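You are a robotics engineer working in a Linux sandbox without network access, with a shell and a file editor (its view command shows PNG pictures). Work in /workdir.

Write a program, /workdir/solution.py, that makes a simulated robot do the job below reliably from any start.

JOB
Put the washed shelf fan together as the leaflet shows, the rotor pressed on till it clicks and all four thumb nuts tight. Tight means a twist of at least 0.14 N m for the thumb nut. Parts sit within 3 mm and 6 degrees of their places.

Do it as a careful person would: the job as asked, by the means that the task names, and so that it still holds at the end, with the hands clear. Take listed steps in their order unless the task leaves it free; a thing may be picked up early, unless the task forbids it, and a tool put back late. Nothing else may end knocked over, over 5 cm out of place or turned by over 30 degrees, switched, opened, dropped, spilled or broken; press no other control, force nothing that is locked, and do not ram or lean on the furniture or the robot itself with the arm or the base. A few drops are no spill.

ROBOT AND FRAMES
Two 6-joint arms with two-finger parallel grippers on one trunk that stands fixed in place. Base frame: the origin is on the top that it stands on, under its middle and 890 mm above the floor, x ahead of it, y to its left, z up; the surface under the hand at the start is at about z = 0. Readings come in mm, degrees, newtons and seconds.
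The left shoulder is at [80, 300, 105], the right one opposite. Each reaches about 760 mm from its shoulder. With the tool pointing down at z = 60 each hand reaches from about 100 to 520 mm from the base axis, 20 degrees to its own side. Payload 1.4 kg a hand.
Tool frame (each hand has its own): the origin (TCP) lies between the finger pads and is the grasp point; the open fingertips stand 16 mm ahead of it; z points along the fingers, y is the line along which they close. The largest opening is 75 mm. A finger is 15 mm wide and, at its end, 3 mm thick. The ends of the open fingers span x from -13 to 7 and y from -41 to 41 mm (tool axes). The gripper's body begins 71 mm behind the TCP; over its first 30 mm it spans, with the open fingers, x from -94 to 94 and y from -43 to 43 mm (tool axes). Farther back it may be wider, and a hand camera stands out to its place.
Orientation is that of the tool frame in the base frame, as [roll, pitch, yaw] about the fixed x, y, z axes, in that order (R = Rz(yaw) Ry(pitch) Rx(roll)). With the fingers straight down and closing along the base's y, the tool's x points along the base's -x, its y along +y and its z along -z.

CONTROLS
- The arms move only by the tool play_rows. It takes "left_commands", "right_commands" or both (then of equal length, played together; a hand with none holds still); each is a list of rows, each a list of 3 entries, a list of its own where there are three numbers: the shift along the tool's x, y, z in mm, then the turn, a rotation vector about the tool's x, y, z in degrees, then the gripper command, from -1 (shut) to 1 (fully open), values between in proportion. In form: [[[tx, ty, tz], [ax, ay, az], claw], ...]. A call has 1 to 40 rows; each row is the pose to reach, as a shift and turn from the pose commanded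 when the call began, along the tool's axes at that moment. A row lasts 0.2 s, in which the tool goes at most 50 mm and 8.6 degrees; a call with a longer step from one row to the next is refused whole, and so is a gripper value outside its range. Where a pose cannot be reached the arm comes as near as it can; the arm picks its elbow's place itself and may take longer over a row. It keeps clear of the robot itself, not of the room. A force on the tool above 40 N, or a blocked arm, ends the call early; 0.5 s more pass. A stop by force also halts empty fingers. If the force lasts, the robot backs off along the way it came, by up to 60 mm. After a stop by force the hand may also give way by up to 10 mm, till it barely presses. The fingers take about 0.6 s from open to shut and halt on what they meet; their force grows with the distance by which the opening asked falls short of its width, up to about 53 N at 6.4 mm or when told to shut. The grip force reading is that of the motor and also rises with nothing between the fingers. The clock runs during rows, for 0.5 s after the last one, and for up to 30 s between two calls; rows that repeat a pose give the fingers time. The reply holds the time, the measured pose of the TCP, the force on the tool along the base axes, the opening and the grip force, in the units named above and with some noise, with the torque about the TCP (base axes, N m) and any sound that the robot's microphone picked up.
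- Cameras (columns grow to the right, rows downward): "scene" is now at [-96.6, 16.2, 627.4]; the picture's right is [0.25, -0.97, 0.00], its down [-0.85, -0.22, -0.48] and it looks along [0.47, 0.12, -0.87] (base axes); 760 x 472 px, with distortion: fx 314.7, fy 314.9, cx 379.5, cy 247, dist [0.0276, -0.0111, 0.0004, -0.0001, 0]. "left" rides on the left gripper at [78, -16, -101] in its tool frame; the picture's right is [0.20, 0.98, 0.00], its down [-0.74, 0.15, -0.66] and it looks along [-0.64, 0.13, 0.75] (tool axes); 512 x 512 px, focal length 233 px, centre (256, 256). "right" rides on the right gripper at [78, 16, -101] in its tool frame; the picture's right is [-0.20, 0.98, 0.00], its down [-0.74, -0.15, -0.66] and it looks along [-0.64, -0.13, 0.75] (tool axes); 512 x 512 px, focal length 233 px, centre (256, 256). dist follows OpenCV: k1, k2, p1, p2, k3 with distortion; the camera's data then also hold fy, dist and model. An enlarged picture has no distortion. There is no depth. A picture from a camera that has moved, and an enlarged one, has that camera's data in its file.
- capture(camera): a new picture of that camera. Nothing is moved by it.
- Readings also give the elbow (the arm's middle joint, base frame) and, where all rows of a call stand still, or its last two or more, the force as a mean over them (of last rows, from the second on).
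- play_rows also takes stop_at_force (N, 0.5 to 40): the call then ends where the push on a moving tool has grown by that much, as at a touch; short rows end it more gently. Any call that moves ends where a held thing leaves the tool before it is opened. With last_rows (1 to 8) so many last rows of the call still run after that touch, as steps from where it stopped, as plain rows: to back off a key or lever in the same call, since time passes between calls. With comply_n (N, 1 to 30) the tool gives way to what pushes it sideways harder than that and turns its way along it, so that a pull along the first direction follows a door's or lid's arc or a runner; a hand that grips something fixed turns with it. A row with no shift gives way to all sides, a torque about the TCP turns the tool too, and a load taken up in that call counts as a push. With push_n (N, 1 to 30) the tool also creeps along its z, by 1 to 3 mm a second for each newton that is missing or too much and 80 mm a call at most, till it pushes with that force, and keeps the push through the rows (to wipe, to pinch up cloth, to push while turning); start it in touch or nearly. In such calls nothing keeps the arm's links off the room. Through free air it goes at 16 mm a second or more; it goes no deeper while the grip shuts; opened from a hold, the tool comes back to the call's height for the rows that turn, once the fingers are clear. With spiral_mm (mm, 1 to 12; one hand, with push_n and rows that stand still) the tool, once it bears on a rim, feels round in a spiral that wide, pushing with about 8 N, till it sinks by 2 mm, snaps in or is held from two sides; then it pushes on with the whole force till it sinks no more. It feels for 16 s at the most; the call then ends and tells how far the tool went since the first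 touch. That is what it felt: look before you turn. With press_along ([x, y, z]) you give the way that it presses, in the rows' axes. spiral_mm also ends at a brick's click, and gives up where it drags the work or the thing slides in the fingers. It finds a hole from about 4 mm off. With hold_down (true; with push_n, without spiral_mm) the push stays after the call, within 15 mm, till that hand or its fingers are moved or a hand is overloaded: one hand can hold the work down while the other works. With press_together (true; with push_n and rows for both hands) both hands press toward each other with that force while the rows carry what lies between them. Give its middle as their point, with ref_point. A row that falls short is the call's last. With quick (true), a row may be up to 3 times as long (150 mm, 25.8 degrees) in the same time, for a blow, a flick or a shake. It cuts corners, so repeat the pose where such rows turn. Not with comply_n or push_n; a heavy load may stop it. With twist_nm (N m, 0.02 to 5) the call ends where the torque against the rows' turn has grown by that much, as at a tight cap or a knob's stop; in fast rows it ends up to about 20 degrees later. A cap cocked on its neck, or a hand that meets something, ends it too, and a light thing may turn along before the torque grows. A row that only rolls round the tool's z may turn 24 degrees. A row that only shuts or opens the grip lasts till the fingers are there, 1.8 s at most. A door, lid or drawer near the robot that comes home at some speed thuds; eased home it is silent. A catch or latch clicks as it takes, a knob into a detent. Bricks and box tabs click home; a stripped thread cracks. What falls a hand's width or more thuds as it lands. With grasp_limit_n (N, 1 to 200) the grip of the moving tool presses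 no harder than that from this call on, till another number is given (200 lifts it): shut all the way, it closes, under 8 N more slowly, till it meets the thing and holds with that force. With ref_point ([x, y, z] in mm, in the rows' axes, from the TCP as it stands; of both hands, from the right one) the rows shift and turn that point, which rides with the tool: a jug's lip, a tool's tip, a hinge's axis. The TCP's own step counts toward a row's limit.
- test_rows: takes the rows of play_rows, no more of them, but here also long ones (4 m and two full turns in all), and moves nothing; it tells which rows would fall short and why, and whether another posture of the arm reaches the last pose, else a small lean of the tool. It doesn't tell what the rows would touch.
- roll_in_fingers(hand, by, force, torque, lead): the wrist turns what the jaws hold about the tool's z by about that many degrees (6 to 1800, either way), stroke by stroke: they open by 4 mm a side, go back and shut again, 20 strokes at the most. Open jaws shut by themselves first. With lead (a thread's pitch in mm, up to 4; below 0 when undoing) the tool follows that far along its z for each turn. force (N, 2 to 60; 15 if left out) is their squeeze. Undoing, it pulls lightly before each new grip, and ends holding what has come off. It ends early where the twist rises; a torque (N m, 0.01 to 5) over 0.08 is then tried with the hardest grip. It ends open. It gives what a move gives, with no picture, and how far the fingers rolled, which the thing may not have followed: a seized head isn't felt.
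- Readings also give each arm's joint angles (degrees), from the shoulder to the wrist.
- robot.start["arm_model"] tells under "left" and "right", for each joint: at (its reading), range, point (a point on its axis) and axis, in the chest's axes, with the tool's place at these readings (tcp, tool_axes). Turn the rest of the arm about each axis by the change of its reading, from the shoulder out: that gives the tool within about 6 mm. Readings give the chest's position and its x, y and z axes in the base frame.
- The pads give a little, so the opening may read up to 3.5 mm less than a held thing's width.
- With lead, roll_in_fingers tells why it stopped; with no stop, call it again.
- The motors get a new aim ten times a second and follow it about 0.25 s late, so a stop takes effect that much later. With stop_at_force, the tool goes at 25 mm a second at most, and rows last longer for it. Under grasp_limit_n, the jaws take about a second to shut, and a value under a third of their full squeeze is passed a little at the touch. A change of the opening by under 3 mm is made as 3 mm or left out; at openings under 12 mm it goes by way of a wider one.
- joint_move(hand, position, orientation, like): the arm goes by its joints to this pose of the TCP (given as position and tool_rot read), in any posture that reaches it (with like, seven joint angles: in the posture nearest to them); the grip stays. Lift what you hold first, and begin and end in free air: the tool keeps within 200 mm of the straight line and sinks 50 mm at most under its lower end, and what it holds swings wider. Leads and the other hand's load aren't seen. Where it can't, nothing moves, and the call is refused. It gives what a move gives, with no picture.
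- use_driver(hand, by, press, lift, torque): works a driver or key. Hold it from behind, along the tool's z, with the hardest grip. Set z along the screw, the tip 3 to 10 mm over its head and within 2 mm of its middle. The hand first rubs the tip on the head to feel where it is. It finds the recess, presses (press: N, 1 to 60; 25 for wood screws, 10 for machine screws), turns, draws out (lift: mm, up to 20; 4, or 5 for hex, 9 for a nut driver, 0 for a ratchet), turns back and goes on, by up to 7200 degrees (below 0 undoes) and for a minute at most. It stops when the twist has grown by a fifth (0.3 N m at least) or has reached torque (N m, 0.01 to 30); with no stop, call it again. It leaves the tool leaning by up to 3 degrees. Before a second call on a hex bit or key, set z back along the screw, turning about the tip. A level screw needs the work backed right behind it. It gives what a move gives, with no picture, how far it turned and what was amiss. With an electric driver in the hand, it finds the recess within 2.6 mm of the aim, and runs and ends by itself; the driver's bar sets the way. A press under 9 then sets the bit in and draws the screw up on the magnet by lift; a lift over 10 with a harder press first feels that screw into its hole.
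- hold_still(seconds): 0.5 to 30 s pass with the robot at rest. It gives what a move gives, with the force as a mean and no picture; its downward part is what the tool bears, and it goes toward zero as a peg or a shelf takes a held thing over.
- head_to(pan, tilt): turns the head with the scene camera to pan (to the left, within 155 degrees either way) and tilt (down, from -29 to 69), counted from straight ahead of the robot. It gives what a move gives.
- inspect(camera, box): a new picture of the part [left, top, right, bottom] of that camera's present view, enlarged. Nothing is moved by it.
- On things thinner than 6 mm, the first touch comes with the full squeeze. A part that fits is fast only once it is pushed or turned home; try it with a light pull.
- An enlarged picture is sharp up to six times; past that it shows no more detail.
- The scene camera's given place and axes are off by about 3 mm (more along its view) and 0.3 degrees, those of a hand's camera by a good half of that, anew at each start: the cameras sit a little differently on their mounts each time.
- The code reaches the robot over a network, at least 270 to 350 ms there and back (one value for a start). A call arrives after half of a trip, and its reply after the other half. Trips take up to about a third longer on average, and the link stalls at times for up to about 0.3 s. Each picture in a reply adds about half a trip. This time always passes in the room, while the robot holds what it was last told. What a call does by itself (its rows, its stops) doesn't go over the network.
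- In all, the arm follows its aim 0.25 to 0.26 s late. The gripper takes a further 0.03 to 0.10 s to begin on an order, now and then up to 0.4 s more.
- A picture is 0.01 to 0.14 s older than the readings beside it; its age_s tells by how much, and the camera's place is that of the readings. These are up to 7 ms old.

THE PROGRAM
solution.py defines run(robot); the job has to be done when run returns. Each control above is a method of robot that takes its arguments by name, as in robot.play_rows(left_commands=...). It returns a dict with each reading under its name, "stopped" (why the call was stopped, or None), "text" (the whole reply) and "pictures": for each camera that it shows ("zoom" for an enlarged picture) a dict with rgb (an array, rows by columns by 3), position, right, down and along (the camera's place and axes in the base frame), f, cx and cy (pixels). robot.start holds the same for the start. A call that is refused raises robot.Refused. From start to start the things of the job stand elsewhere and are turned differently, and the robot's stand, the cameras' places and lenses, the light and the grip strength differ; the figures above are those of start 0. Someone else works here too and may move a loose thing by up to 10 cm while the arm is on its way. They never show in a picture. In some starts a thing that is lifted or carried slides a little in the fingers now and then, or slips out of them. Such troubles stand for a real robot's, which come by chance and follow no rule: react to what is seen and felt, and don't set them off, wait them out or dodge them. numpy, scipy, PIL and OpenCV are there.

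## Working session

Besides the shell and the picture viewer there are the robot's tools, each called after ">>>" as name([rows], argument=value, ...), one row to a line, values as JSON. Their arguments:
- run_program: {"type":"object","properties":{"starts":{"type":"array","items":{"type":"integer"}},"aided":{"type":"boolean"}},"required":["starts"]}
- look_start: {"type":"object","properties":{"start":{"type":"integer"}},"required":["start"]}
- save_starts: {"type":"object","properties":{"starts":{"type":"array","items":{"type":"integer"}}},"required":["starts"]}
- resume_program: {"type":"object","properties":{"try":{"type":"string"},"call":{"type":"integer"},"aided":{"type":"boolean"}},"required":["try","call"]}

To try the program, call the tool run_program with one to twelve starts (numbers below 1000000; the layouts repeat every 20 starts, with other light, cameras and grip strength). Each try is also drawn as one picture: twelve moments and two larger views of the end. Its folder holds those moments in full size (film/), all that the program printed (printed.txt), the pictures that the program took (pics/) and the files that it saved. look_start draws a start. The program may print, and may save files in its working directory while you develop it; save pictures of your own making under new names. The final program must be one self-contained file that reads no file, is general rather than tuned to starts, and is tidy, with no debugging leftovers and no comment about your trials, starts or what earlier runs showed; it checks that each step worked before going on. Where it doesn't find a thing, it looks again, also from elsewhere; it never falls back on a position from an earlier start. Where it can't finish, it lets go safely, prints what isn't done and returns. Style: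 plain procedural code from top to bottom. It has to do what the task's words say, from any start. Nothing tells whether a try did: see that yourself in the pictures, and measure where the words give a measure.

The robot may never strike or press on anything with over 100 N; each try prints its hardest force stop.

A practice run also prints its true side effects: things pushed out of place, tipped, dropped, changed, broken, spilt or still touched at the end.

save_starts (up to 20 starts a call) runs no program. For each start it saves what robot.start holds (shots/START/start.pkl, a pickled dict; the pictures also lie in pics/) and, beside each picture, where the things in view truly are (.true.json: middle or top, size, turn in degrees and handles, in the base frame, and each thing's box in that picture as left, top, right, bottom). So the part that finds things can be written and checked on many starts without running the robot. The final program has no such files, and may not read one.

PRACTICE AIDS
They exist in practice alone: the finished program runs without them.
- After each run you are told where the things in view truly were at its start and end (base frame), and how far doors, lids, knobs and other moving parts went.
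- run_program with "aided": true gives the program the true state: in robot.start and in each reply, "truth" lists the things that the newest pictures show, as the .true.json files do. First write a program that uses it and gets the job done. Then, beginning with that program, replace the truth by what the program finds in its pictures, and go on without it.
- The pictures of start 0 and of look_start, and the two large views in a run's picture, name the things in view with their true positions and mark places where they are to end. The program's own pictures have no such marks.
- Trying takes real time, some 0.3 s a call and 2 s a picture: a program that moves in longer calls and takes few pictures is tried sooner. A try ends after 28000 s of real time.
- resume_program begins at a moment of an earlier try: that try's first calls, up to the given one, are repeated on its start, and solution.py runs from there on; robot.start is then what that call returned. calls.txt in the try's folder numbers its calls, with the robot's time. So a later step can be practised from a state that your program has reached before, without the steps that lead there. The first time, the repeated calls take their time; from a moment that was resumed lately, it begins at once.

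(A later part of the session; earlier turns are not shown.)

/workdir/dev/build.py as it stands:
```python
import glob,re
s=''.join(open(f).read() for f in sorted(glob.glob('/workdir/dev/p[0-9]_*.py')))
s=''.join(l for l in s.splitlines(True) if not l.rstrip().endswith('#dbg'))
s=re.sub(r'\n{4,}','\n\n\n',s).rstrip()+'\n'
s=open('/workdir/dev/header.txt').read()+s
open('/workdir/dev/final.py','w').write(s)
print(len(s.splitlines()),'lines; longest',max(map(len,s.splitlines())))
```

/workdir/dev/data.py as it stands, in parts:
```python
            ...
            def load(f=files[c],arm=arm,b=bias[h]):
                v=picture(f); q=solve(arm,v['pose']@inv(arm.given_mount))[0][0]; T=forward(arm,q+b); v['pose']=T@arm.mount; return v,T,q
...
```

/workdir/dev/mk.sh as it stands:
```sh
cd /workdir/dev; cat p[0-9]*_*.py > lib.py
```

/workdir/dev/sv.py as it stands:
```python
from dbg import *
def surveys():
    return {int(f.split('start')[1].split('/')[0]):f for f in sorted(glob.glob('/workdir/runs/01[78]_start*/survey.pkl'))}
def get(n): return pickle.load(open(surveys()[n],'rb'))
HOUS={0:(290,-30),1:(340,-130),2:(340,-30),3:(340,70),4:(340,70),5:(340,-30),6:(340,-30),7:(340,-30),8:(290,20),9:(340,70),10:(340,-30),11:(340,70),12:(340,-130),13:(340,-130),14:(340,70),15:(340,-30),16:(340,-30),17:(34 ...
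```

```bash
cd /workdir/runs; python - <<'E'
import glob,re,numpy as np
free=[];fin=[];lagf=[];lagt=[]
for f in sorted(glob.glob('030_start*/log.txt')):
    cur=[]
    for l in open(f):
        if ' stroke ' in l:
            p=l.split(); cur.append((float(p[-3]),float(p[-1])))
        elif 'DONE nut' in l and cur:
            a=np.array(cur); free+=list(a[:-3,0]); fin.append(a[-2:,0]); lagf+=list(a[:-3,1]); lagt.append(a[-2:,1].max()-np.median(a[:-3,1])); cur=[]
free=np.array(free);fin=np.array(fin)
print(len(fin),'nuts; free-spin torque pct 5/50/95/max',np.percentile(free,[5,50,95,100]).round(2))
print('final two: min of max',fin.max(1).min(),'pct of max',np.percentile(fin.max(1),[5,50,95]).round(2),'min',fin.min())
print('wrist lag growth',np.percentile(lagt,[0,5,50,95]).round(2))
E
```

```text
48 nuts; free-spin torque pct 5/50/95/max [0.   0.04 0.09 0.44]
final two: min of max 0.24 pct of max [0.25 0.35 0.48] min 0.18
wrist lag growth [-2.23 -2.11 -1.06  2.47]
```

```bash
cd /workdir/dev; sh mk.sh; python build.py; diff final.py ../solution.py; cp final.py ../solution.py; cp final.py old/final_032.py; cat t11.py | head -30
```

```text
1632 lines; longest 130
788d787
< LEAFLET_UP = rot(Y * 30) @ Z
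828c827
<     return (points - [BOARD[0], 0, -BOARD_TOP]) @ np.cross(Y, LEAFLET_UP)
---
>     return (points[..., 0] - BOARD[0]) * 0.81 - (points[..., 2] + BOARD_TOP) * 0.59
1107,1108c1106,1107
<     places = np.arange(-520, 520)
<     points = np.arange(15, 75)[:, None, None] * LEAFLET_UP + places[:, None] * Y + [BOARD[0], 0, -BOARD_TOP]
---
>     places, up = np.arange(-520, 520), np.arange(15, 75)[:, None]
>     points = np.stack(np.broadcast_arrays(BOARD[0] + 0.59 * up, places, 0.81 * up - BOARD_TOP), -1)
from sv import *
import time,lib,sys
from multiprocessing import Pool
cv2.setNumThreads(1)
_loc=lib.locate; LOG=[]
def loc(view,t,*a,**k):
    r=_loc(view,t,*a,**k); LOG.append('%s%.2f'%(t[0][0][0],r[1])); return r
lib.locate=loc
def one(n):
    LOG.clear()
    s=get(n); v=make_view(s['wide']); h=HOUS[n%20]; o=[]
    job=SimpleNamespace(housing=None,loose=[],done=[],handled=set(),leaflet_y=0)
    def close_up(points):
        c=points.mean(0); best=min(s['zooms'],key=lambda z:np.linalg.norm(c-z[1]['centre'])+50*((z[0]=='nut')!=(np.ptp(points[:,0])<80)))
        if np.linalg.norm((c-best[1]['centre'])[:2])<25: return make_view(best[2])
        return v
    t0=time.time()
    find_housing(job,v,close_up)
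    o.append(f'{n} housing {(untwist(job.housing)-np.r_[h,12,0,0,0])[[0,1,5]].round(1)}')
    find_leaflet(job,v)
    for k in ('filter','rotor','guard'): find_part(job,v,close_up,k)
    find_nuts(job,v,close_up)
    off=job.housing[:3,3]-np.r_[h,12]
    for p in job.loose:
        c=apply(p.pose,Z*HEIGHT[p.kind]/2); t=min([t for t in s['truth'] if p.kind in t['name']],key=lambda t:np.linalg.norm(c-t['centre']))
        tilt=angle(p.pose[:3,2],Z)
        o.append('%s %.1f/%.1f'%(p.kind[0],np.linalg.norm((c-t['centre']-off)[:2]),(c-t['centre'])[2])+(f' tilt {tilt:.0f} vs {t["tilt"]} <<<' if abs(tilt-t['tilt'])>3 else ''))
    return ' '.join(o)+f" missing {[k for k in ('filter','rotor','guard','nut') if missing(job,k)]} {time.time()-t0:.0f}s\n     "+' '.join(LOG)
for r in Pool(2).imap(one,list(map(int,sys.argv[1:])) or surveys()): print(r)
```

>>> run_program(starts=[152,153,154,155,156,157,158,159,160,161,166,168])

```text
start 152: the program ran to its end; ended at 892 s after 400 calls; force stops 0; side effects: none; picture: runs/032_start152/film.png
truly, at the start (base frame, mm): dust filter middle [212.0, -380.0, 18.0], turned 129.0 degrees; wire guard middle [401.0, -363.0, 20.0], turned -129.0 degrees; seven-vane rotor middle [237.0, 103.0, 27.0], turned 20.0 degrees; thumb nut middle [539.0, 102.0, 8.0], turned -170.0 degrees; thumb nut middle [199.0, -10.0, 20.0], turned -30.0 degrees; thumb nut middle [336.0, 38.0, 20.0], turned -14.0 degrees; thumb nut middle [201.0, -59.0, 20.0], turned -93.0 degrees; misting bottle trigger middle [269.0, 358.0, 184.0], turned to -0.0 degrees (shut 0.0, open 20.0); misting bottle middle [239.0, 363.0, 114.0], turned 170.0 degrees; fan housing middle [340.0, -130.0, 44.0], turned -90.0 degrees; fan work board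 middle [340.0, -130.0, 12.0], turned -90.0 degrees; fan leaflet middle [597.0, -200.0, 133.0], turned -90.0 degrees
truly, at the end (base frame, mm): dust filter middle [340.0, -130.0, 55.0], turned 89.0 degrees; wire guard middle [341.0, -130.0, 69.0], turned -91.0 degrees; thumb nut middle [392.0, -183.0, 71.0], turned 42.0 degrees; thumb nut middle [393.0, -78.0, 71.0], turned -112.0 degrees; thumb nut middle [288.0, -77.0, 71.0], turned -72.0 degrees; thumb nut middle [287.0, -182.0, 71.0], turned -178.0 degrees; misting bottle trigger middle [269.0, 358.0, 184.0], turned to -0.0 degrees (shut 0.0, open 20.0); misting bottle middle [239.0, 363.0, 114.0], turned 170.0 degrees; fan housing middle [340.0, -130.0, 44.0], turned -91.0 degrees; fan leaflet middle [597.0, -200.0, 133.0], turned -90.0 degrees; fan work board middle [340.0, -130.0, 12.0], turned -90.0 degrees
truly, parts that move: misting bottle trigger turns from 0 (shut) to 20 (open) degrees: -0 at the start, -0 to -0 on the way, -0 at the end
Trouble with the nut: the nut isn't where it was.
The fan is put together.

start 153: the program ran to its end; ended at 855 s after 393 calls; force stops 0; side effects: none; picture: runs/032_start153/film.png
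truly, at the start (base frame, mm): dust filter middle [198.0, -160.0, 18.0], turned 81.0 degrees; wire guard middle [407.0, -385.0, 19.0], turned 5.0 degrees; seven-vane rotor middle [212.0, 114.0, 27.0], turned -115.0 degrees; thumb nut middle [181.0, -65.0, 20.0], turned 13.0 degrees; thumb nut middle [231.0, -57.0, 20.0], turned -98.0 degrees; thumb nut middle [451.0, -157.0, 20.0], turned -69.0 degrees; thumb nut middle [363.0, -1.0, 20.0], turned -67.0 degrees; misting bottle trigger middle [269.0, 359.0, 184.0], turned to -0.0 degrees (shut 0.0, open 20.0); misting bottle middle [239.0, 363.0, 114.0], turned 171.0 degrees; fan housing middle [340.0, -130.0, 44.0], turned -90.0 degrees; fan work board middle [340.0, -130.0, 12.0], turned -90.0 degrees; fan leaflet middle [597.0, -200.0, 133.0], turned -90.0 degrees
truly, at the end (base frame, mm): dust filter middle [339.0, -130.0, 55.0], turned -1.0 degrees; wire guard middle [339.0, -130.0, 69.0], turned 89.0 degrees; thumb nut middle [288.0, -77.0, 71.0], turned -57.0 degrees; thumb nut middle [287.0, -182.0, 71.0], turned 175.0 degrees; thumb nut middle [393.0, -78.0, 71.0], turned -89.0 degrees; thumb nut middle [392.0, -183.0, 71.0], turned -81.0 degrees; misting bottle trigger middle [269.0, 359.0, 184.0], turned to -0.0 degrees (shut 0.0, open 20.0); misting bottle middle [239.0, 363.0, 114.0], turned 171.0 degrees; fan housing middle [340.0, -130.0, 44.0], turned -91.0 degrees; fan work board middle [340.0, -130.0, 12.0], turned -90.0 degrees; fan leaflet middle [597.0, -200.0, 133.0], turned -90.0 degrees
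truly, parts that move: misting bottle trigger turns from 0 (shut) to 20 (open) degrees: -0 at the start, -0 to -0 on the way, -0 at the end
Trouble with the nut: the nut isn't where it was.
Trouble with the nut: the nut isn't properly in the fingers.
The fan is put together.

start 154: the program ran to its end; ended at 806 s after 366 calls; force stops 0; side effects: none; picture: runs/032_start154/film.png
truly, at the start (base frame, mm): dust filter middle [220.0, -162.0, 18.0], turned 55.0 degrees; wire guard middle [422.0, -110.0, 20.0], turned -95.0 degrees; seven-vane rotor middle [203.0, 207.0, 27.0], turned 13.0 degrees; thumb nut middle [451.0, 270.0, 20.0], turned 58.0 degrees; thumb nut middle [414.0, 160.0, 20.0], turned -94.0 degrees; thumb nut middle [493.0, 277.0, 20.0], turned -46.0 degrees; thumb nut middle [384.0, 295.0, 20.0], turned 77.0 degrees; fan housing middle [340.0, 70.0, 44.0], turned -90.0 degrees; fan work board middle [340.0, 70.0, 12.0], turned -90.0 degrees; misting bottle trigger middle [269.0, 558.0, 184.0], turned to -0.0 degrees (shut 0.0, open 20.0); misting bottle middle [239.0, 563.0, 114.0], turned 170.0 degrees; fan leaflet middle [597.0, 0.0, 133.0], turned -90.0 degrees
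truly, at the end (base frame, mm): dust filter middle [339.0, 69.0, 55.0], turned 89.0 degrees; wire guard middle [339.0, 69.0, 69.0], turned -91.0 degrees; thumb nut middle [393.0, 122.0, 71.0], turned -22.0 degrees; thumb nut middle [392.0, 17.0, 71.0], turned -153.0 degrees; thumb nut middle [288.0, 123.0, 71.0], turned -149.0 degrees; thumb nut middle [287.0, 18.0, 71.0], turned -26.0 degrees; misting bottle trigger middle [269.0, 558.0, 184.0], turned to -0.0 degrees (shut 0.0, open 20.0); misting bottle middle [239.0, 563.0, 114.0], turned 170.0 degrees; fan housing middle [340.0, 70.0, 44.0], turned -91.0 degrees
truly, parts that move: misting bottle trigger turns from 0 (shut) to 20 (open) degrees: -0 at the start, -0 to -0 on the way, -0 at the end
The fan is put together.

start 155: the program ran to its end; ended at 795 s after 352 calls; force stops 0; side effects: none; picture: runs/032_start155/film.png
truly, at the start (base frame, mm): dust filter middle [228.0, -215.0, 18.0], turned -22.0 degrees; wire guard middle [408.0, -227.0, 20.0], turned -104.0 degrees; seven-vane rotor middle [227.0, 206.0, 27.0], turned -50.0 degrees; thumb nut middle [225.0, 40.0, 20.0], turned -60.0 degrees; thumb nut middle [237.0, -13.0, 20.0], turned -167.0 degrees; thumb nut middle [365.0, 221.0, 20.0], turned 145.0 degrees; thumb nut middle [290.0, 95.0, 20.0], turned -122.0 degrees; misting bottle middle [239.0, 463.0, 114.0], turned 170.0 degrees; fan leaflet middle [597.0, -100.0, 133.0], turned -90.0 degrees; fan housing middle [340.0, -30.0, 44.0], turned -90.0 degrees; fan work board middle [340.0, -30.0, 12.0], turned -90.0 degrees
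truly, at the end (base frame, mm): dust filter middle [340.0, -30.0, 55.0], turned -91.0 degrees; wire guard middle [341.0, -30.0, 69.0], turned -91.0 degrees; thumb nut middle [287.0, -82.0, 71.0], turned -135.0 degrees; thumb nut middle [392.0, -83.0, 71.0], turned 60.0 degrees; thumb nut middle [393.0, 22.0, 71.0], turned 63.0 degrees; thumb nut middle [288.0, 23.0, 71.0], turned 179.0 degrees; misting bottle trigger middle [269.0, 458.0, 184.0], turned to -0.0 degrees (shut 0.0, open 20.0); misting bottle middle [239.0, 463.0, 114.0], turned 170.0 degrees
truly, parts that move: misting bottle trigger turns from 0 (shut) to 20 (open) degrees: -0 at the start, -0 to -0 on the way, -0 at the end
Trouble with the nut: a place is out of reach.
The fan is put together.

start 156: the program ran to its end; ended at 911 s after 426 calls; force stops 0; side effects: none; picture: runs/032_start156/film.png
truly, at the start (base frame, mm): dust filter middle [232.0, -185.0, 18.0], turned -165.0 degrees; wire guard middle [422.0, -210.0, 20.0], turned -95.0 degrees; seven-vane rotor middle [280.0, 195.0, 27.0], turned 139.0 degrees; thumb nut middle [249.0, 21.0, 20.0], turned -159.0 degrees; thumb nut middle [186.0, 63.0, 20.0], turned 70.0 degrees; thumb nut middle [245.0, -50.0, 20.0], turned 175.0 degrees; thumb nut middle [518.0, 187.0, 10.0], turned -86.0 degrees; misting bottle middle [239.0, 463.0, 114.0], turned 170.0 degrees; fan leaflet middle [597.0, -100.0, 133.0], turned -90.0 degrees; fan housing middle [340.0, -30.0, 44.0], turned -90.0 degrees; fan work board middle [340.0, -30.0, 12.0], turned -90.0 degrees
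truly, at the end (base frame, mm): dust filter middle [340.0, -30.0, 55.0], turned 179.0 degrees; wire guard middle [340.0, -31.0, 69.0], turned -91.0 degrees; seven-vane rotor middle [340.0, -30.0, 32.0], turned 117.0 degrees; thumb nut middle [393.0, 22.0, 71.0], turned 98.0 degrees; thumb nut middle [287.0, -82.0, 71.0], turned -20.0 degrees; thumb nut middle [288.0, 23.0, 71.0], turned 113.0 degrees; thumb nut middle [392.0, -83.0, 71.0], turned 124.0 degrees; misting bottle trigger middle [269.0, 458.0, 184.0], turned to -0.0 degrees (shut 0.0, open 20.0); misting bottle middle [239.0, 463.0, 114.0], turned 170.0 degrees; fan housing middle [340.0, -30.0, 44.0], turned -91.0 degrees
truly, parts that move: misting bottle trigger turns from 0 (shut) to 20 (open) degrees: -0 at the start, -0 to -0 on the way, -0 at the end
The fan is put together.

start 157: the program ran to its end; ended at 976 s after 415 calls; force stops 0; side effects: none; picture: runs/032_start157/film.png
truly, at the start (base frame, mm): dust filter middle [235.0, -255.0, 18.0], turned 39.0 degrees; wire guard middle [422.0, -210.0, 20.0], turned -95.0 degrees; seven-vane rotor middle [299.0, 133.0, 27.0], turned 89.0 degrees; thumb nut middle [193.0, -90.0, 20.0], turned 100.0 degrees; thumb nut middle [150.0, 140.0, 8.0], turned -106.0 degrees; thumb nut middle [196.0, 57.0, 20.0], turned 168.0 degrees; thumb nut middle [195.0, 9.0, 20.0], turned 26.0 degrees; misting bottle middle [239.0, 463.0, 114.0], turned 170.0 degrees; fan leaflet middle [597.0, -100.0, 133.0], turned -90.0 degrees; fan housing middle [340.0, -30.0, 44.0], turned -90.0 degrees; fan work board middle [340.0, -30.0, 12.0], turned -90.0 degrees
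truly, at the end (base frame, mm): dust filter middle [340.0, -29.0, 55.0], turned 89.0 degrees; wire guard middle [340.0, -30.0, 69.0], turned -91.0 degrees; seven-vane rotor middle [340.0, -30.0, 32.0], turned 80.0 degrees; thumb nut middle [288.0, 23.0, 71.0], turned 75.0 degrees; thumb nut middle [392.0, -83.0, 71.0], turned -98.0 degrees; thumb nut middle [393.0, 22.0, 71.0], turned 134.0 degrees; thumb nut middle [287.0, -82.0, 71.0], turned -34.0 degrees; misting bottle trigger middle [269.0, 458.0, 184.0], turned to -0.0 degrees (shut 0.0, open 20.0); misting bottle middle [239.0, 463.0, 114.0], turned 170.0 degrees
truly, parts that move: misting bottle trigger turns from 0 (shut) to 20 (open) degrees: -0 at the start, -0 to -0 on the way, -0 at the end
The fan is put together.

start 158: the program ran to its end; ended at 816 s after 357 calls; force stops 0; side effects: none; picture: runs/032_start158/film.png
truly, at the start (base frame, mm): dust filter middle [174.0, -89.0, 17.0], turned 92.0 degrees; wire guard middle [216.0, -331.0, 20.0], turned 117.0 degrees; seven-vane rotor middle [288.0, 137.0, 26.0], turned -71.0 degrees; thumb nut middle [486.0, 119.0, 20.0], turned 143.0 degrees; thumb nut middle [430.0, 128.0, 20.0], turned -134.0 degrees; thumb nut middle [306.0, -219.0, 20.0], turned 78.0 degrees; thumb nut middle [458.0, -107.0, 20.0], turned 126.0 degrees; misting bottle trigger middle [269.0, 358.0, 184.0], turned to -0.0 degrees (shut 0.0, open 20.0); misting bottle middle [239.0, 363.0, 114.0], turned 170.0 degrees; fan housing middle [340.0, -130.0, 44.0], turned -90.0 degrees; fan work board middle [340.0, -130.0, 12.0], turned -90.0 degrees; fan leaflet middle [597.0, -200.0, 133.0], turned -90.0 degrees
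truly, at the end (base frame, mm): dust filter middle [339.0, -131.0, 55.0], turned -1.0 degrees; wire guard middle [339.0, -131.0, 69.0], turned -91.0 degrees; seven-vane rotor middle [340.0, -130.0, 32.0], turned -179.0 degrees; thumb nut middle [288.0, -77.0, 71.0], turned 54.0 degrees; thumb nut middle [393.0, -78.0, 71.0], turned 153.0 degrees; thumb nut middle [392.0, -183.0, 71.0], turned 30.0 degrees; thumb nut middle [287.0, -182.0, 71.0], turned 99.0 degrees; misting bottle trigger middle [269.0, 358.0, 184.0], turned to -0.0 degrees (shut 0.0, open 20.0); misting bottle middle [239.0, 363.0, 114.0], turned 170.0 degrees; fan housing middle [340.0, -130.0, 44.0], turned -91.0 degrees; fan leaflet middle [597.0, -200.0, 133.0], turned -90.0 degrees; fan work board middle [340.0, -130.0, 12.0], turned -90.0 degrees
truly, parts that move: misting bottle trigger turns from 0 (shut) to 20 (open) degrees: -0 at the start, -0 to -0 on the way, -0 at the end
The fan is put together.

start 159: the program ran to its end; ended at 852 s after 374 calls; force stops 0; side effects: none; picture: runs/032_start159/film.png
truly, at the start (base frame, mm): dust filter middle [230.0, -209.0, 18.0], turned -127.0 degrees; wire guard middle [422.0, -210.0, 20.0], turned -95.0 degrees; seven-vane rotor middle [360.0, 194.0, 27.0], turned -20.0 degrees; thumb nut middle [426.0, 74.0, 20.0], turned 10.0 degrees; thumb nut middle [454.0, 225.0, 20.0], turned -95.0 degrees; thumb nut middle [250.0, 51.0, 20.0], turned -79.0 degrees; thumb nut middle [464.0, 122.0, 20.0], turned -168.0 degrees; misting bottle middle [239.0, 463.0, 114.0], turned 170.0 degrees; fan leaflet middle [597.0, -100.0, 133.0], turned -90.0 degrees; fan housing middle [340.0, -30.0, 44.0], turned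 -90.0 degrees; fan work board middle [340.0, -30.0, 12.0], turned -90.0 degrees
truly, at the end (base frame, mm): dust filter middle [340.0, -30.0, 55.0], turned -91.0 degrees; wire guard middle [340.0, -31.0, 69.0], turned -91.0 degrees; seven-vane rotor middle [340.0, -30.0, 32.0], turned -52.0 degrees; thumb nut middle [288.0, 23.0, 71.0], turned -60.0 degrees; thumb nut middle [393.0, 22.0, 71.0], turned -180.0 degrees; thumb nut middle [287.0, -82.0, 71.0], turned 171.0 degrees; thumb nut middle [392.0, -83.0, 71.0], turned 121.0 degrees; misting bottle trigger middle [269.0, 458.0, 184.0], turned to -0.0 degrees (shut 0.0, open 20.0); misting bottle middle [239.0, 463.0, 114.0], turned 170.0 degrees
truly, parts that move: misting bottle trigger turns from 0 (shut) to 20 (open) degrees: -0 at the start, -0 to -0 on the way, -0 at the end
Trouble with the guard: the guard isn't where it was.
The fan is put together.

start 160: the program ran to its end; ended at 832 s after 375 calls; force stops 0; side effects: none; picture: runs/032_start160/film.png
truly, at the start (base frame, mm): dust filter middle [212.0, -210.0, 18.0], turned -86.0 degrees; wire guard middle [143.0, -23.0, 19.0], turned 101.0 degrees; seven-vane rotor middle [167.0, 161.0, 27.0], turned 45.0 degrees; thumb nut middle [319.0, 150.0, 20.0], turned -132.0 degrees; thumb nut middle [443.0, 216.0, 20.0], turned -31.0 degrees; thumb nut middle [377.0, 29.0, 20.0], turned -171.0 degrees; thumb nut middle [417.0, 109.0, 20.0], turned -126.0 degrees; fan leaflet middle [547.0, -100.0, 133.0], turned -90.0 degrees; misting bottle trigger middle [219.0, 458.0, 184.0], turned to -0.0 degrees (shut 0.0, open 20.0); misting bottle middle [189.0, 463.0, 114.0], turned 170.0 degrees; fan housing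 middle [290.0, -30.0, 44.0], turned -90.0 degrees; fan work board middle [290.0, -30.0, 12.0], turned -90.0 degrees
truly, at the end (base frame, mm): dust filter middle [289.0, -31.0, 55.0], turned -91.0 degrees; wire guard middle [289.0, -31.0, 69.0], turned 89.0 degrees; thumb nut middle [237.0, -82.0, 71.0], turned 136.0 degrees; thumb nut middle [343.0, 22.0, 71.0], turned -117.0 degrees; thumb nut middle [342.0, -83.0, 71.0], turned 174.0 degrees; thumb nut middle [238.0, 23.0, 71.0], turned -168.0 degrees; misting bottle trigger middle [219.0, 458.0, 184.0], turned to -0.0 degrees (shut 0.0, open 20.0); misting bottle middle [189.0, 463.0, 114.0], turned 170.0 degrees; fan leaflet middle [547.0, -100.0, 133.0], turned -90.0 degrees; fan housing middle [290.0, -30.0, 44.0], turned -91.0 degrees
truly, parts that move: misting bottle trigger turns from 0 (shut) to 20 (open) degrees: -0 at the start, -0 to -0 on the way, -0 at the end
Trouble with the guard: stopped in row 9 (right hand): the held thing left the tool; the commanded pose is now the measured one.
The fan is put together.

start 161: the program ran to its end; ended at 882 s after 393 calls; force stops 0; side effects: none; picture: runs/032_start161/film.png
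truly, at the start (base frame, mm): dust filter middle [219.0, -383.0, 18.0], turned 34.0 degrees; wire guard middle [422.0, -310.0, 20.0], turned -95.0 degrees; seven-vane rotor middle [325.0, 138.0, 25.0], turned -172.0 degrees; thumb nut middle [493.0, 85.0, 20.0], turned 104.0 degrees; thumb nut middle [196.0, -77.0, 20.0], turned -117.0 degrees; thumb nut middle [164.0, 9.0, 10.0], turned -90.0 degrees; thumb nut middle [464.0, -36.0, 20.0], turned -81.0 degrees; misting bottle trigger middle [269.0, 358.0, 184.0], turned to -0.0 degrees (shut 0.0, open 20.0); misting bottle middle [239.0, 363.0, 114.0], turned 170.0 degrees; fan housing middle [340.0, -130.0, 44.0], turned -90.0 degrees; fan work board middle [340.0, -130.0, 12.0], turned -90.0 degrees; fan leaflet middle [597.0, -200.0, 133.0], turned -90.0 degrees
truly, at the end (base frame, mm): dust filter middle [339.0, -131.0, 55.0], turned 179.0 degrees; wire guard middle [339.0, -130.0, 69.0], turned -91.0 degrees; seven-vane rotor middle [340.0, -130.0, 32.0], turned 93.0 degrees; thumb nut middle [288.0, -77.0, 71.0], turned 17.0 degrees; thumb nut middle [287.0, -182.0, 71.0], turned 161.0 degrees; thumb nut middle [392.0, -183.0, 71.0], turned -55.0 degrees; thumb nut middle [393.0, -78.0, 71.0], turned -150.0 degrees; misting bottle trigger middle [269.0, 358.0, 184.0], turned to -0.0 degrees (shut 0.0, open 20.0); misting bottle middle [239.0, 363.0, 114.0], turned 170.0 degrees; fan housing middle [340.0, -130.0, 44.0], turned -91.0 degrees; fan leaflet middle [597.0, -200.0, 133.0], turned -90.0 degrees; fan work board middle [340.0, -130.0, 12.0], turned -90.0 degrees
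truly, parts that move: misting bottle trigger turns from 0 (shut) to 20 (open) degrees: -0 at the start, -0 to -0 on the way, -0 at the end
Trouble with the nut: the nut isn't where it was.
The fan is put together.

start 166: the program ran to its end; ended at 896 s after 388 calls; force stops 0; side effects: none; picture: runs/032_start166/film.png
truly, at the start (base frame, mm): dust filter middle [246.0, -230.0, 18.0], turned -52.0 degrees; wire guard middle [416.0, -175.0, 20.0], turned 178.0 degrees; seven-vane rotor middle [191.0, 165.0, 27.0], turned -110.0 degrees; thumb nut middle [222.0, -49.0, 20.0], turned 31.0 degrees; thumb nut middle [563.0, 154.0, 10.0], turned -15.0 degrees; thumb nut middle [254.0, 49.0, 20.0], turned -174.0 degrees; thumb nut middle [371.0, 85.0, 20.0], turned 75.0 degrees; fan leaflet middle [597.0, -100.0, 133.0], turned -90.0 degrees; fan housing middle [340.0, -30.0, 44.0], turned -90.0 degrees; fan work board middle [340.0, -30.0, 12.0], turned -90.0 degrees
truly, at the end (base frame, mm): dust filter middle [340.0, -30.0, 55.0], turned -91.0 degrees; wire guard middle [340.0, -30.0, 69.0], turned 179.0 degrees; thumb nut middle [287.0, -82.0, 71.0], turned -38.0 degrees; thumb nut middle [392.0, -83.0, 71.0], turned 121.0 degrees; thumb nut middle [288.0, 23.0, 71.0], turned 83.0 degrees; thumb nut middle [393.0, 22.0, 71.0], turned 5.0 degrees; misting bottle trigger middle [269.0, 458.0, 184.0], turned to -0.0 degrees (shut 0.0, open 20.0); misting bottle middle [239.0, 463.0, 114.0], turned 170.0 degrees; fan housing middle [340.0, -30.0, 44.0], turned -91.0 degrees
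truly, parts that move: misting bottle trigger turns from 0 (shut) to 20 (open) degrees: -0 at the start, -0 to -0 on the way, -0 at the end
Trouble with the nut: the nut isn't properly in the fingers.
The fan is put together.

start 168: the program ran to its end; ended at 794 s after 359 calls; force stops 0; side effects: none; picture: runs/032_start168/film.png
truly, at the start (base frame, mm): dust filter middle [128.0, -119.0, 17.0], turned -16.0 degrees; wire guard middle [372.0, -160.0, 20.0], turned -95.0 degrees; seven-vane rotor middle [154.0, 67.0, 27.0], turned -80.0 degrees; thumb nut middle [180.0, 206.0, 20.0], turned 125.0 degrees; thumb nut middle [396.0, 237.0, 20.0], turned 16.0 degrees; thumb nut middle [423.0, 42.0, 20.0], turned 169.0 degrees; thumb nut middle [264.0, 218.0, 20.0], turned 177.0 degrees; misting bottle trigger middle [219.0, 508.0, 184.0], turned to -0.0 degrees (shut 0.0, open 20.0); fan leaflet middle [547.0, -50.0, 133.0], turned -90.0 degrees; fan housing middle [290.0, 20.0, 44.0], turned -90.0 degrees; misting bottle middle [189.0, 513.0, 114.0], turned 170.0 degrees; fan work board middle [290.0, 20.0, 12.0], turned -90.0 degrees
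truly, at the end (base frame, mm): dust filter middle [291.0, 19.0, 55.0], turned -1.0 degrees; wire guard middle [290.0, 20.0, 69.0], turned -91.0 degrees; thumb nut middle [342.0, -33.0, 71.0], turned 119.0 degrees; thumb nut middle [237.0, -32.0, 71.0], turned -90.0 degrees; thumb nut middle [238.0, 73.0, 71.0], turned 129.0 degrees; thumb nut middle [343.0, 72.0, 71.0], turned 95.0 degrees; misting bottle trigger middle [219.0, 508.0, 184.0], turned to -0.0 degrees (shut 0.0, open 20.0); misting bottle middle [189.0, 513.0, 114.0], turned 170.0 degrees
truly, parts that move: misting bottle trigger turns from 0 (shut) to 20 (open) degrees: -0 at the start, -0 to -0 on the way, -0 at the end
The fan is put together.
```

```bash
cd /workdir/runs; for s in 153 155 166; do echo == $s; cat 032_start$s/calls.txt | awk '{printf "%s:%d%s ", $1,$2,($4=="play_rows"?"":substr($4,1,1))}' | cut -c900-; python - <<E
import glob,json,numpy as np
o=[]
for f in sorted(glob.glob('032_start$s/pics/*.json'))[40:]:
    j=json.load(open(f)); o.append(f.split('/')[-1][:5]+str(np.round(j['position']).astype(int).tolist()).replace(' ',''))
print(' '.join(o))
E
done
```

```text
== 153
9i 130:211 131:211i 132:212i 133:213 134:215 135:217 136:218 137:219 138:221 139:222 140:224 141:229 142:229i 143:230i 144:232 145:233 146:236 147:238 148:241 149:245 150:249 151:253 152:256 153:260 154:264 155:268 156:271 157:275 158:279 159:283 160:286 161:290 162:294 163:297 164:301 165:305 166:308 167:312 168:316 169:320 170:323 171:327 172:330 173:331 174:333 175:334i 176:335i 177:340 178:341i 179:343 180:346 181:347i 182:350 183:350i 184:352 185:353 186:355 187:356i 188:360 189:360i 190:362 191:363i 192:363i 193:365 194:366 195:367 196:369 197:370 198:372 199:373 200:374 201:376 202:378 203:382 204:383i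 205:384i 206:386 207:387 208:390 209:392 210:395 211:399 212:403 213:407 214:410 215:414 216:418 217:421 218:425 219:429 220:432 221:436 222:440 223:444 224:447 225:451 226:455 227:459 228:462 229:466 230:470 231:474 232:477 233:481 234:483 235:485 236:487 237:488i 238:489i 239:492 240:493i 241:495 242:499 243:499i 244:501 245:502i 246:504 247:505 248:507 249:507i 250:510 251:511i 252:513 253:513i 254:514i 255:515 256:517 257:519 258:520 259:521 260:523 261:524 262:526 263:531 264:531i 265:532i 266:534 267:535 268:538 269:540 270:543 271:547 272:551 273:555 274:558 275:562 276:566 277:570 278:574 279:577 280:581 281:585 282:588 283:592 284:596 285:600 286:603 287:607 288:611 289:615 290:618 291:622 292:624 293:626 294:628 295:628i 296:630i 297:633 298:634i 299:636 300:638 301:642 302:643i 303:644i 304:650 305:651h 306:651c 307:652i 308:652i 309:660 310:661i 311:666 312:666i 313:669 314:670 315:670i 316:672 317:674 318:676 319:676i 320:678 321:683 322:685 323:686 324:687 325:689 326:690 327:691 328:693 329:695 330:700 331:706 332:706i 333:707i 334:712 335:712i 336:715 337:716 338:717 339:718i 340:720 341:721 342:722 343:724 344:725i 345:729 346:729i 347:731 348:732i 349:732i 350:734 351:736 352:737 353:738 354:740 355:741 356:743 357:744 358:749 359:749i 360:751i 361:753 362:755 363:757 364:761 365:765 366:769 367:772 368:776 369:780 370:784 371:787 372:791 373:795 374:798 375:802 376:806 377:810 378:813 379:817 380:821 381:824 382:828 383:832 384:835 385:839 386:842 387:843 388:845 389:846i 390:847i 391:848 392:850 393:855 
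133_z[266,-169,214] 144_z[258,-154,218] 146_z[258,-154,218] 148_z[170,-119,162] 150_z[168,-106,142] 155_z[169,-103,149] 157_z[204,-206,206] 159_z[203,-202,202] 160_z[203,-202,202] 172_z[317,-247,218] 173_z[317,-247,218] 211_z[262,-253,210] 212_z[262,-253,210] 215_z[356,-122,170] 218_z[356,-140,169] 220_z[356,-137,139] 224_z[357,-139,142] 227_z[294,-92,213] 229_z[300,-105,195] 230_z[300,-105,195] 243_z[428,-138,222] 244_z[428,-138,222] 280_z[377,-149,213] 281_z[377,-149,213] 283_z[116,-131,154] 286_z[115,-112,154] 288_z[117,-111,142] 293_z[118,-112,151] 295_z[210,-121,205] 297_z[209,-113,201] 298_z[209,-113,201] 309_z[331,-128,218] 310_z[331,-128,218] 343_z[282,-146,213] 344_z[282,-146,213] 346_z[301,-41,174] 350_z[408,-245,233] 351_z[408,-245,233] 354_s[-91,0,631] 355_z[-91,0,631] 356_z[-91,0,631] 358_z[261,-40,205] 360_z[305,85,98] 363_z[299,87,68] 367_z[297,90,76] 381_z[410,-254,220] 382_z[410,-254,220] 384_z[296,-46,165] 388_z[300,-52,137] 394_z[301,-51,143] 396_z[296,-184,205] 398_z[292,-190,194] 399_z[292,-190,194] 409_z[410,-257,222] 410_z[410,-256,222] 442_z[356,-253,215] 443_z[356,-253,215]
== 155
6 129:217 130:218 131:221 132:222 133:223 134:225 135:226 136:227 137:229 138:234 139:234i 140:236i 141:238 142:239 143:242 144:244 145:248 146:251 147:255 148:259 149:263 150:266 151:270 152:274 153:278 154:281 155:285 156:289 157:293 158:297 159:300 160:304 161:308 162:312 163:315 164:319 165:323 166:327 167:329 168:331 169:333 170:333i 171:335i 172:340 173:345 174:345i 175:347 176:348i 177:350 178:351 179:353 180:354i 181:358 182:358i 183:360 184:361i 185:361i 186:363 187:364 188:366 189:367 190:369 191:370 192:372 193:373 194:375 195:380 196:380i 197:381i 198:383 199:386 200:388 201:392 202:395 203:399 204:403 205:406 206:410 207:414 208:418 209:421 210:426 211:429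 212:433 213:437 214:441 215:444 216:448 217:452 218:456 219:459 220:463 221:467 222:468 223:470 224:471 225:479 226:480i 227:481i 228:483 229:485 230:488 231:490 232:491 233:494 234:494i 235:495i 236:500 237:500i 238:503 239:503i 240:505 241:507 242:509 243:509i 244:512 245:513i 246:515 247:516i 248:516i 249:518 250:520 251:521 252:522 253:524 254:526 255:528 256:529 257:530 258:532 259:534 260:538 261:539i 262:540i 263:542 264:545 265:547 266:551 267:555 268:558 269:562 270:566 271:570 272:573 273:577 274:581 275:585 276:588 277:592 278:596 279:600 280:603 281:607 282:611 283:614 284:618 285:622 286:626 287:629 288:632 289:633 290:636 291:636i 292:637i 293:643 294:648 295:649i 296:651 297:653 298:653i 299:655 300:656 301:658 302:660 303:660i 304:665 305:665i 306:668 307:668i 308:669i 309:670 310:672 311:674 312:675 313:676 314:678 315:679 316:681 317:686 318:686i 319:688i 320:690 321:692 322:695 323:698 324:702 325:706 326:710 327:713 328:718 329:721 330:725 331:729 332:733 333:737 334:741 335:744 336:748 337:752 338:756 339:759 340:763 341:767 342:771 343:774 344:778 345:781 346:782 347:784 348:785i 349:786i 350:788 351:789 352:794 
144_z[176,-20,150] 149_z[178,-17,157] 152_z[228,-128,218] 154_z[224,-125,206] 155_z[224,-125,206] 168_z[343,-137,226] 169_z[343,-137,226] 206_z[297,-165,217] 207_z[297,-165,217] 210_z[260,222,154] 212_z[265,224,131] 217_z[263,222,138] 219_z[302,74,204] 221_z[306,76,192] 222_z[306,76,192] 234_z[370,-66,216] 235_z[370,-66,216] 268_z[370,-66,213] 269_z[370,-66,213] 277_z[318,-33,208] 278_z[318,-33,208] 280_z[210,134,166] 282_z[210,140,141] 286_z[209,137,148] 288_z[206,64,209] 291_z[207,69,200] 292_z[207,69,200] 305_z[255,-50,222] 306_z[255,-50,222] 338_z[212,-15,217] 339_z[212,-15,218] 343_z[242,-100,162] 346_z[246,-101,140] 351_z[246,-102,149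] 353_z[308,-115,206] 355_z[305,-112,196] 356_z[305,-112,196] 367_z[443,-156,217] 368_z[443,-156,217] 399_z[383,-174,205] 400_z[383,-174,205]
== 166
212 130:212i 131:214i 132:216 133:218 134:221 135:224 136:228 137:232 138:236 139:239 140:243 141:247 142:251 143:255 144:258 145:262 146:266 147:270 148:274 149:277 150:281 151:285 152:289 153:293 154:296 155:300 156:304 157:306 158:308 159:310 160:310i 161:312i 162:317 163:322 164:322i 165:327 166:327i 167:330 168:330i 169:332 170:333 171:336 172:336i 173:339 174:340i 175:342 176:342i 177:343i 178:345 179:346 180:347 181:349 182:351 183:352 184:353 185:355 186:356 187:358 188:360 189:364 190:365i 191:366i 192:368 193:369 194:372 195:374 196:378 197:382 198:385 199:389 200:393 201:397 202:401 203:404 204:408 205:412 206:416 207:420 208:423 209:427 210:431 211:435 212:438 213:442 214:446 215:450 216:454 217:457 218:460 219:461 220:464 221:464i 222:465i 223:470 224:476 225:476i 226:479 227:480i 228:482 229:483 230:485 231:486i 232:490 233:490i 234:493 235:493i 236:494i 237:496 238:498 239:499 240:500 241:502 242:503 243:505 244:507 245:512 246:517 247:518i 248:519i 249:521 250:523 251:525 252:527 253:531 254:535 255:539 256:543 257:547 258:550 259:554 260:558 261:561 262:565 263:569 264:573 265:577 266:580 267:584 268:588 269:592 270:596 271:599 272:603 273:607 274:611 275:613 276:614 277:617 278:617i 279:619i 280:627 281:628i 282:630 283:631i 284:633 285:634 286:637 287:637i 288:645 289:647 290:648 291:649 292:651 293:652 294:654 295:656 296:662 297:662i 298:665 299:665i 300:668 301:669 302:671 303:672i 304:673 305:679 306:680 307:682 308:683 309:685 310:686 311:692 312:698 313:698i 314:700i 315:708 316:714 317:714i 318:716 319:717i 320:719 321:720 322:722 323:724 324:724i 325:732 326:734 327:735 328:736 329:738 330:746 331:751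 332:751i 333:754 334:755 335:756i 336:758 337:759 338:762 339:762i 340:766 341:766i 342:769 343:769i 344:770i 345:771 346:773 347:775 348:776 349:778 350:779 351:780 352:782 353:787 354:788i 355:789i 356:791 357:794 358:796 359:800 360:804 361:807 362:811 363:815 364:819 365:822 366:826 367:830 368:834 369:838 370:841 371:845 372:849 373:853 374:856 375:860 376:864 377:868 378:872 379:875 380:879 381:882 382:883 383:885 384:886i 385:887i 386:889 387:891 388:896 
140_z[159,-114,152] 143_z[213,-132,211] 145_z[210,-129,202] 146_z[210,-129,202] 159_z[336,-152,218] 160_z[336,-152,218] 195_z[284,-169,216] 196_z[284,-169,216] 200_z[258,39,212] 202_z[283,127,158] 204_z[278,123,133] 209_z[280,124,141] 211_z[315,84,205] 213_z[315,82,192] 214_z[315,82,192] 228_z[356,-60,218] 229_z[356,-60,218] 263_z[311,-20,212] 264_z[311,-20,212] 268_z[249,-42,164] 270_z[255,-45,143] 274_z[252,-43,149] 276_z[221,-45,212] 278_z[224,-45,203] 279_z[224,-45,203] 291_z[237,-45,222] 292_z[237,-45,222] 326_z[211,-4,221] 327_z[211,-4,221] 329_z[540,87,176] 331_z[533,91,150] 335_z[534,92,160] 346_z[356,276,80] 348_z[361,272,59] 352_z[358,273,65] 363_z[433,-163,209] 364_z[433,-163,209] 367_z[84,-34,82] 369_z[90,-30,63] 375_z[77,-48,76] 383_z[131,-84,163] 386_z[136,-75,146] 391_z[137,-75,152] 393_z[306,-113,213] 395_z[303,-110,201] 396_z[303,-110,201] 406_z[433,-170,210] 407_z[433,-170,210] 438_z[374,-181,205] 439_z[374,-181,205]
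```

```bash
cd /workdir/runs; python - <<'E'
import cv2,numpy as np
def L(s,n): return cv2.resize(cv2.imread(f'032_start{s}/pics/{n}_zoom.png'),(320,320),interpolation=cv2.INTER_AREA)
a=np.hstack([L(153,n) for n in ('360','363','367','384')]); b=np.hstack([L(166,n) for n in ('346','348','352','367')]); c=np.hstack([L(155,n) for n in ('234','268','269','278')])
cv2.imwrite('/workdir/pics/m.png',np.vstack([a,b,c]))
E
```

```text
(no output)
```

View /workdir/pics/m.png

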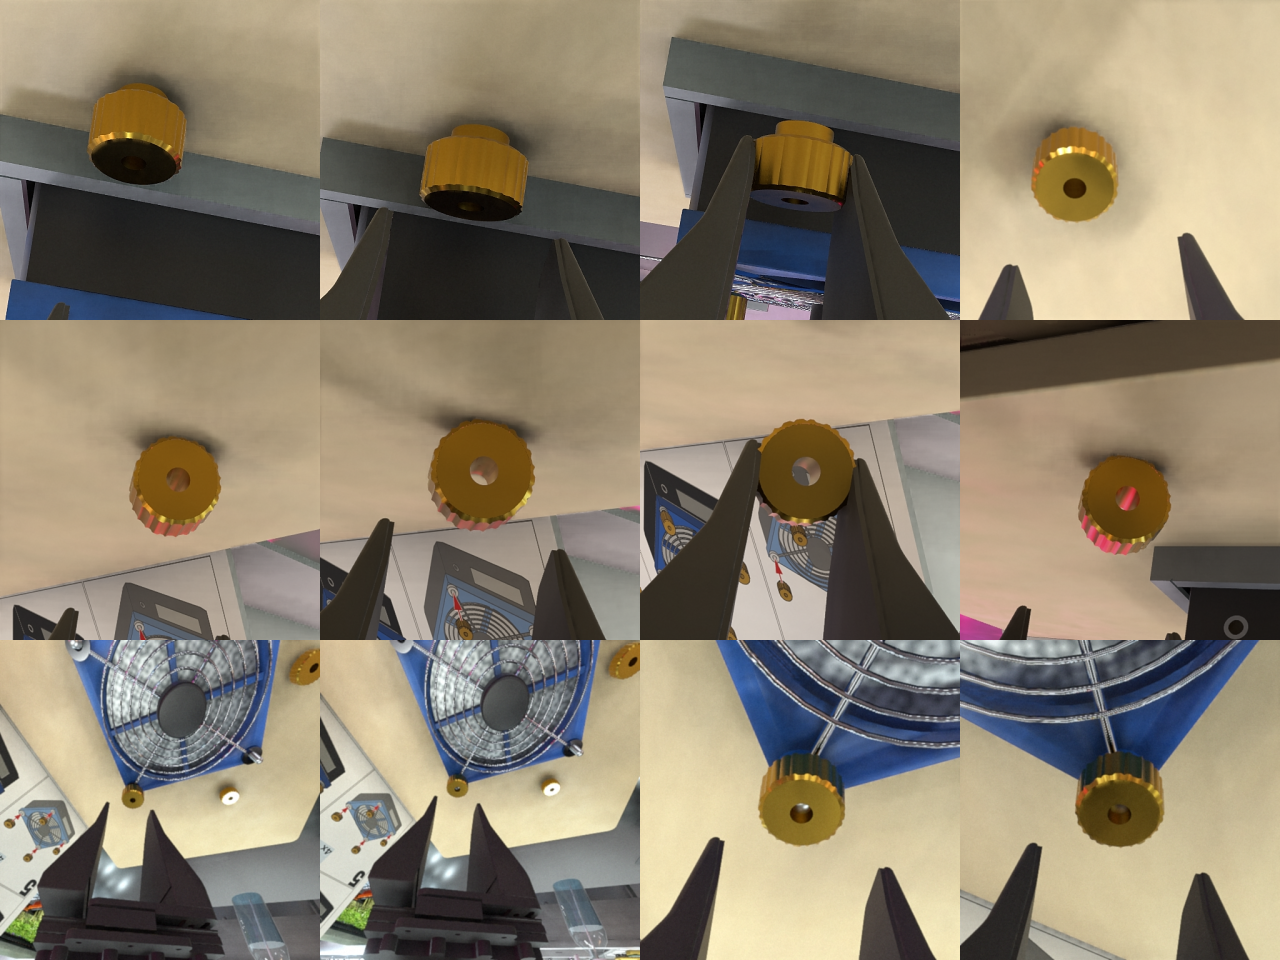

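```bash
cd /workdir/runs; grep -h "out of reach" 02[5-9]*/log.txt 030*/log.txt | cut -c1-330 | head; grep -l "out of reach" */log.txt; grep -n "def check_held" -A8 ../dev/p8_hand.py; grep -n "check_held" ../dev/p*.py; cat ../dev/devlog.py | head -70
```

```text
 151  263.4    [play_rows] None ['right hand out of reach, approached as far as the arm can: row 32 (row 32: the arm would meet the other arm; short by 9.0 mm and 3.0 degrees)', 'the left forearm leant on something, up to 6 N']
 151  263.4 MISHAP nut a place is out of reach
 153  265.6    [play_rows] None ['left hand out of reach, approached as far as the arm can: row 1 (row 1: the arm would meet the other arm; short by 6.0 mm and 1.0 degrees)']
 153  265.6 MISHAP nut a place is out of reach
 185  371.1    [play_rows] None ["right hand out of reach, approached as far as the arm can: row 1 (row 1: the arm can't take that pose from this posture; short by 0.0 mm and 3.0 degrees)"]
 185  371.1 MISHAP nut a place is out of reach
024_start68/log.txt
029_start114/log.txt
40:def check_held(arm):
41-    part = arm.held
42-    by_ends = abs(part.in_hand[1, 2]) > 0.7
43-    if abs(arm.width - (14 if by_ends else GRIP_WIDTH[part.kind])) > 2.2 or not see_held(arm):
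44-        raise Mishap(f"the {part.kind} isn't properly in the fingers")
45-
46-
47-def take(job, arm, part, grasp):
48-    """Pick the part up by this grasp. False if it turns out to lie so that the grasp has to be chosen anew."""
../dev/p8_hand.py:40:def check_held(arm):
../dev/p8_hand.py:69:    check_held(arm)
../dev/p8_hand.py:147:        check_held(arm)
"""wraps lib.locate / robot calls to keep overlays and a compact log"""
import lib, numpy as np, os, cv2, pickle, time
from dbg import draw
from PIL import Image
np.set_printoptions(precision=1,suppress=True,linewidth=220)
LOG=open('log.txt','a'); NOW=[0,0.]; JOB=[None]; SPY=[None]
def dbg(*a):
    print(f'{NOW[0]:4d} {NOW[1]:6.1f}',*a,file=LOG,flush=True)
    if a and a[0]=='DONE' and JOB[0] is not None: ckpt(JOB[0],SPY[0],str(len(JOB[0].done)))
lib.dbg=dbg
N=[0]; _locate=lib.locate
def locate(view,targets,guesses,radius,grain=1.5,covers=(),*a,**k):
    pose,share=_locate(view,targets,guesses,radius,grain,covers,*a,**k)
    N[0]+=1; os.makedirs('fits',exist_ok=True)
    name='+'.join(sorted({t[0][:3] for t in targets}))
    d=lib.untwist(lib.inv(guesses[len(guesses)//2])@pose)
    Image.fromarray(draw(view,[(t,pose@p) for t,p in targets],text=f'{N[0]} {name} {share:.2f}',covers=covers)).save(f'fits/{N[0]:03d}.jpg',quality=85)
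    dbg(f'      fit {N[0]} {name} {share:.2f}',d)
    pickle.dump(dict(call=NOW[0],view={k:v for k,v in view.items() if k not in('rgb','last')},args=(targets,guesses,radius,grain,covers)+a,kw=k,pose=pose,share=share),open(f'fits/{N[0]:03d}.pkl','wb'))
    return pose,share
lib.locate=locate
_step=lib.do_step
def do_step(job,*a): JOB[0]=job; return _step(job,*a)
lib.do_step=do_step
class Spy:
    def __init__(s,r): s.r=r; s.start=r.start; s.Refused=r.Refused; s.n=0; SPY[0]=s
    def __getattr__(s,name):
        f=getattr(s.r,name)
        def g(**k):
            out=f(**k); s.n+=1; NOW[:]=s.n,out.get('clock',NOW[1]) or NOW[1]
            known=('stops so far','stopped in row','clock','left_','right_','chest','head pan','left joints allow','right joints allow')
            extra=[l for l in out['text'].split('\n') if not l.startswith(known) and 'times; it has' not in l and l!='taken']
            if extra or (out['stopped'] and 'torque grew' not in out['stopped']): dbg(f'   [{name}]',out['stopped'],extra)
            return out
        return g

def ckpt(job,robot,name):
    for a in job.arms: a.robot=None
    job.robot=None
    open(f'ck_{name}.pkl','wb').write(pickle.dumps(job)); 
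    for a in job.arms: a.robot=robot
    job.robot=robot
    print('CKPT',name,'call',robot.n,file=LOG,flush=True)
def restore(run,name,robot):
    import glob
    job=pickle.load(open(glob.glob(f'/workdir/runs/{run}*/ck_{name}.pkl')[0],'rb'))
    for a in job.arms: a.robot=robot
    job.robot=robot
    return job
```

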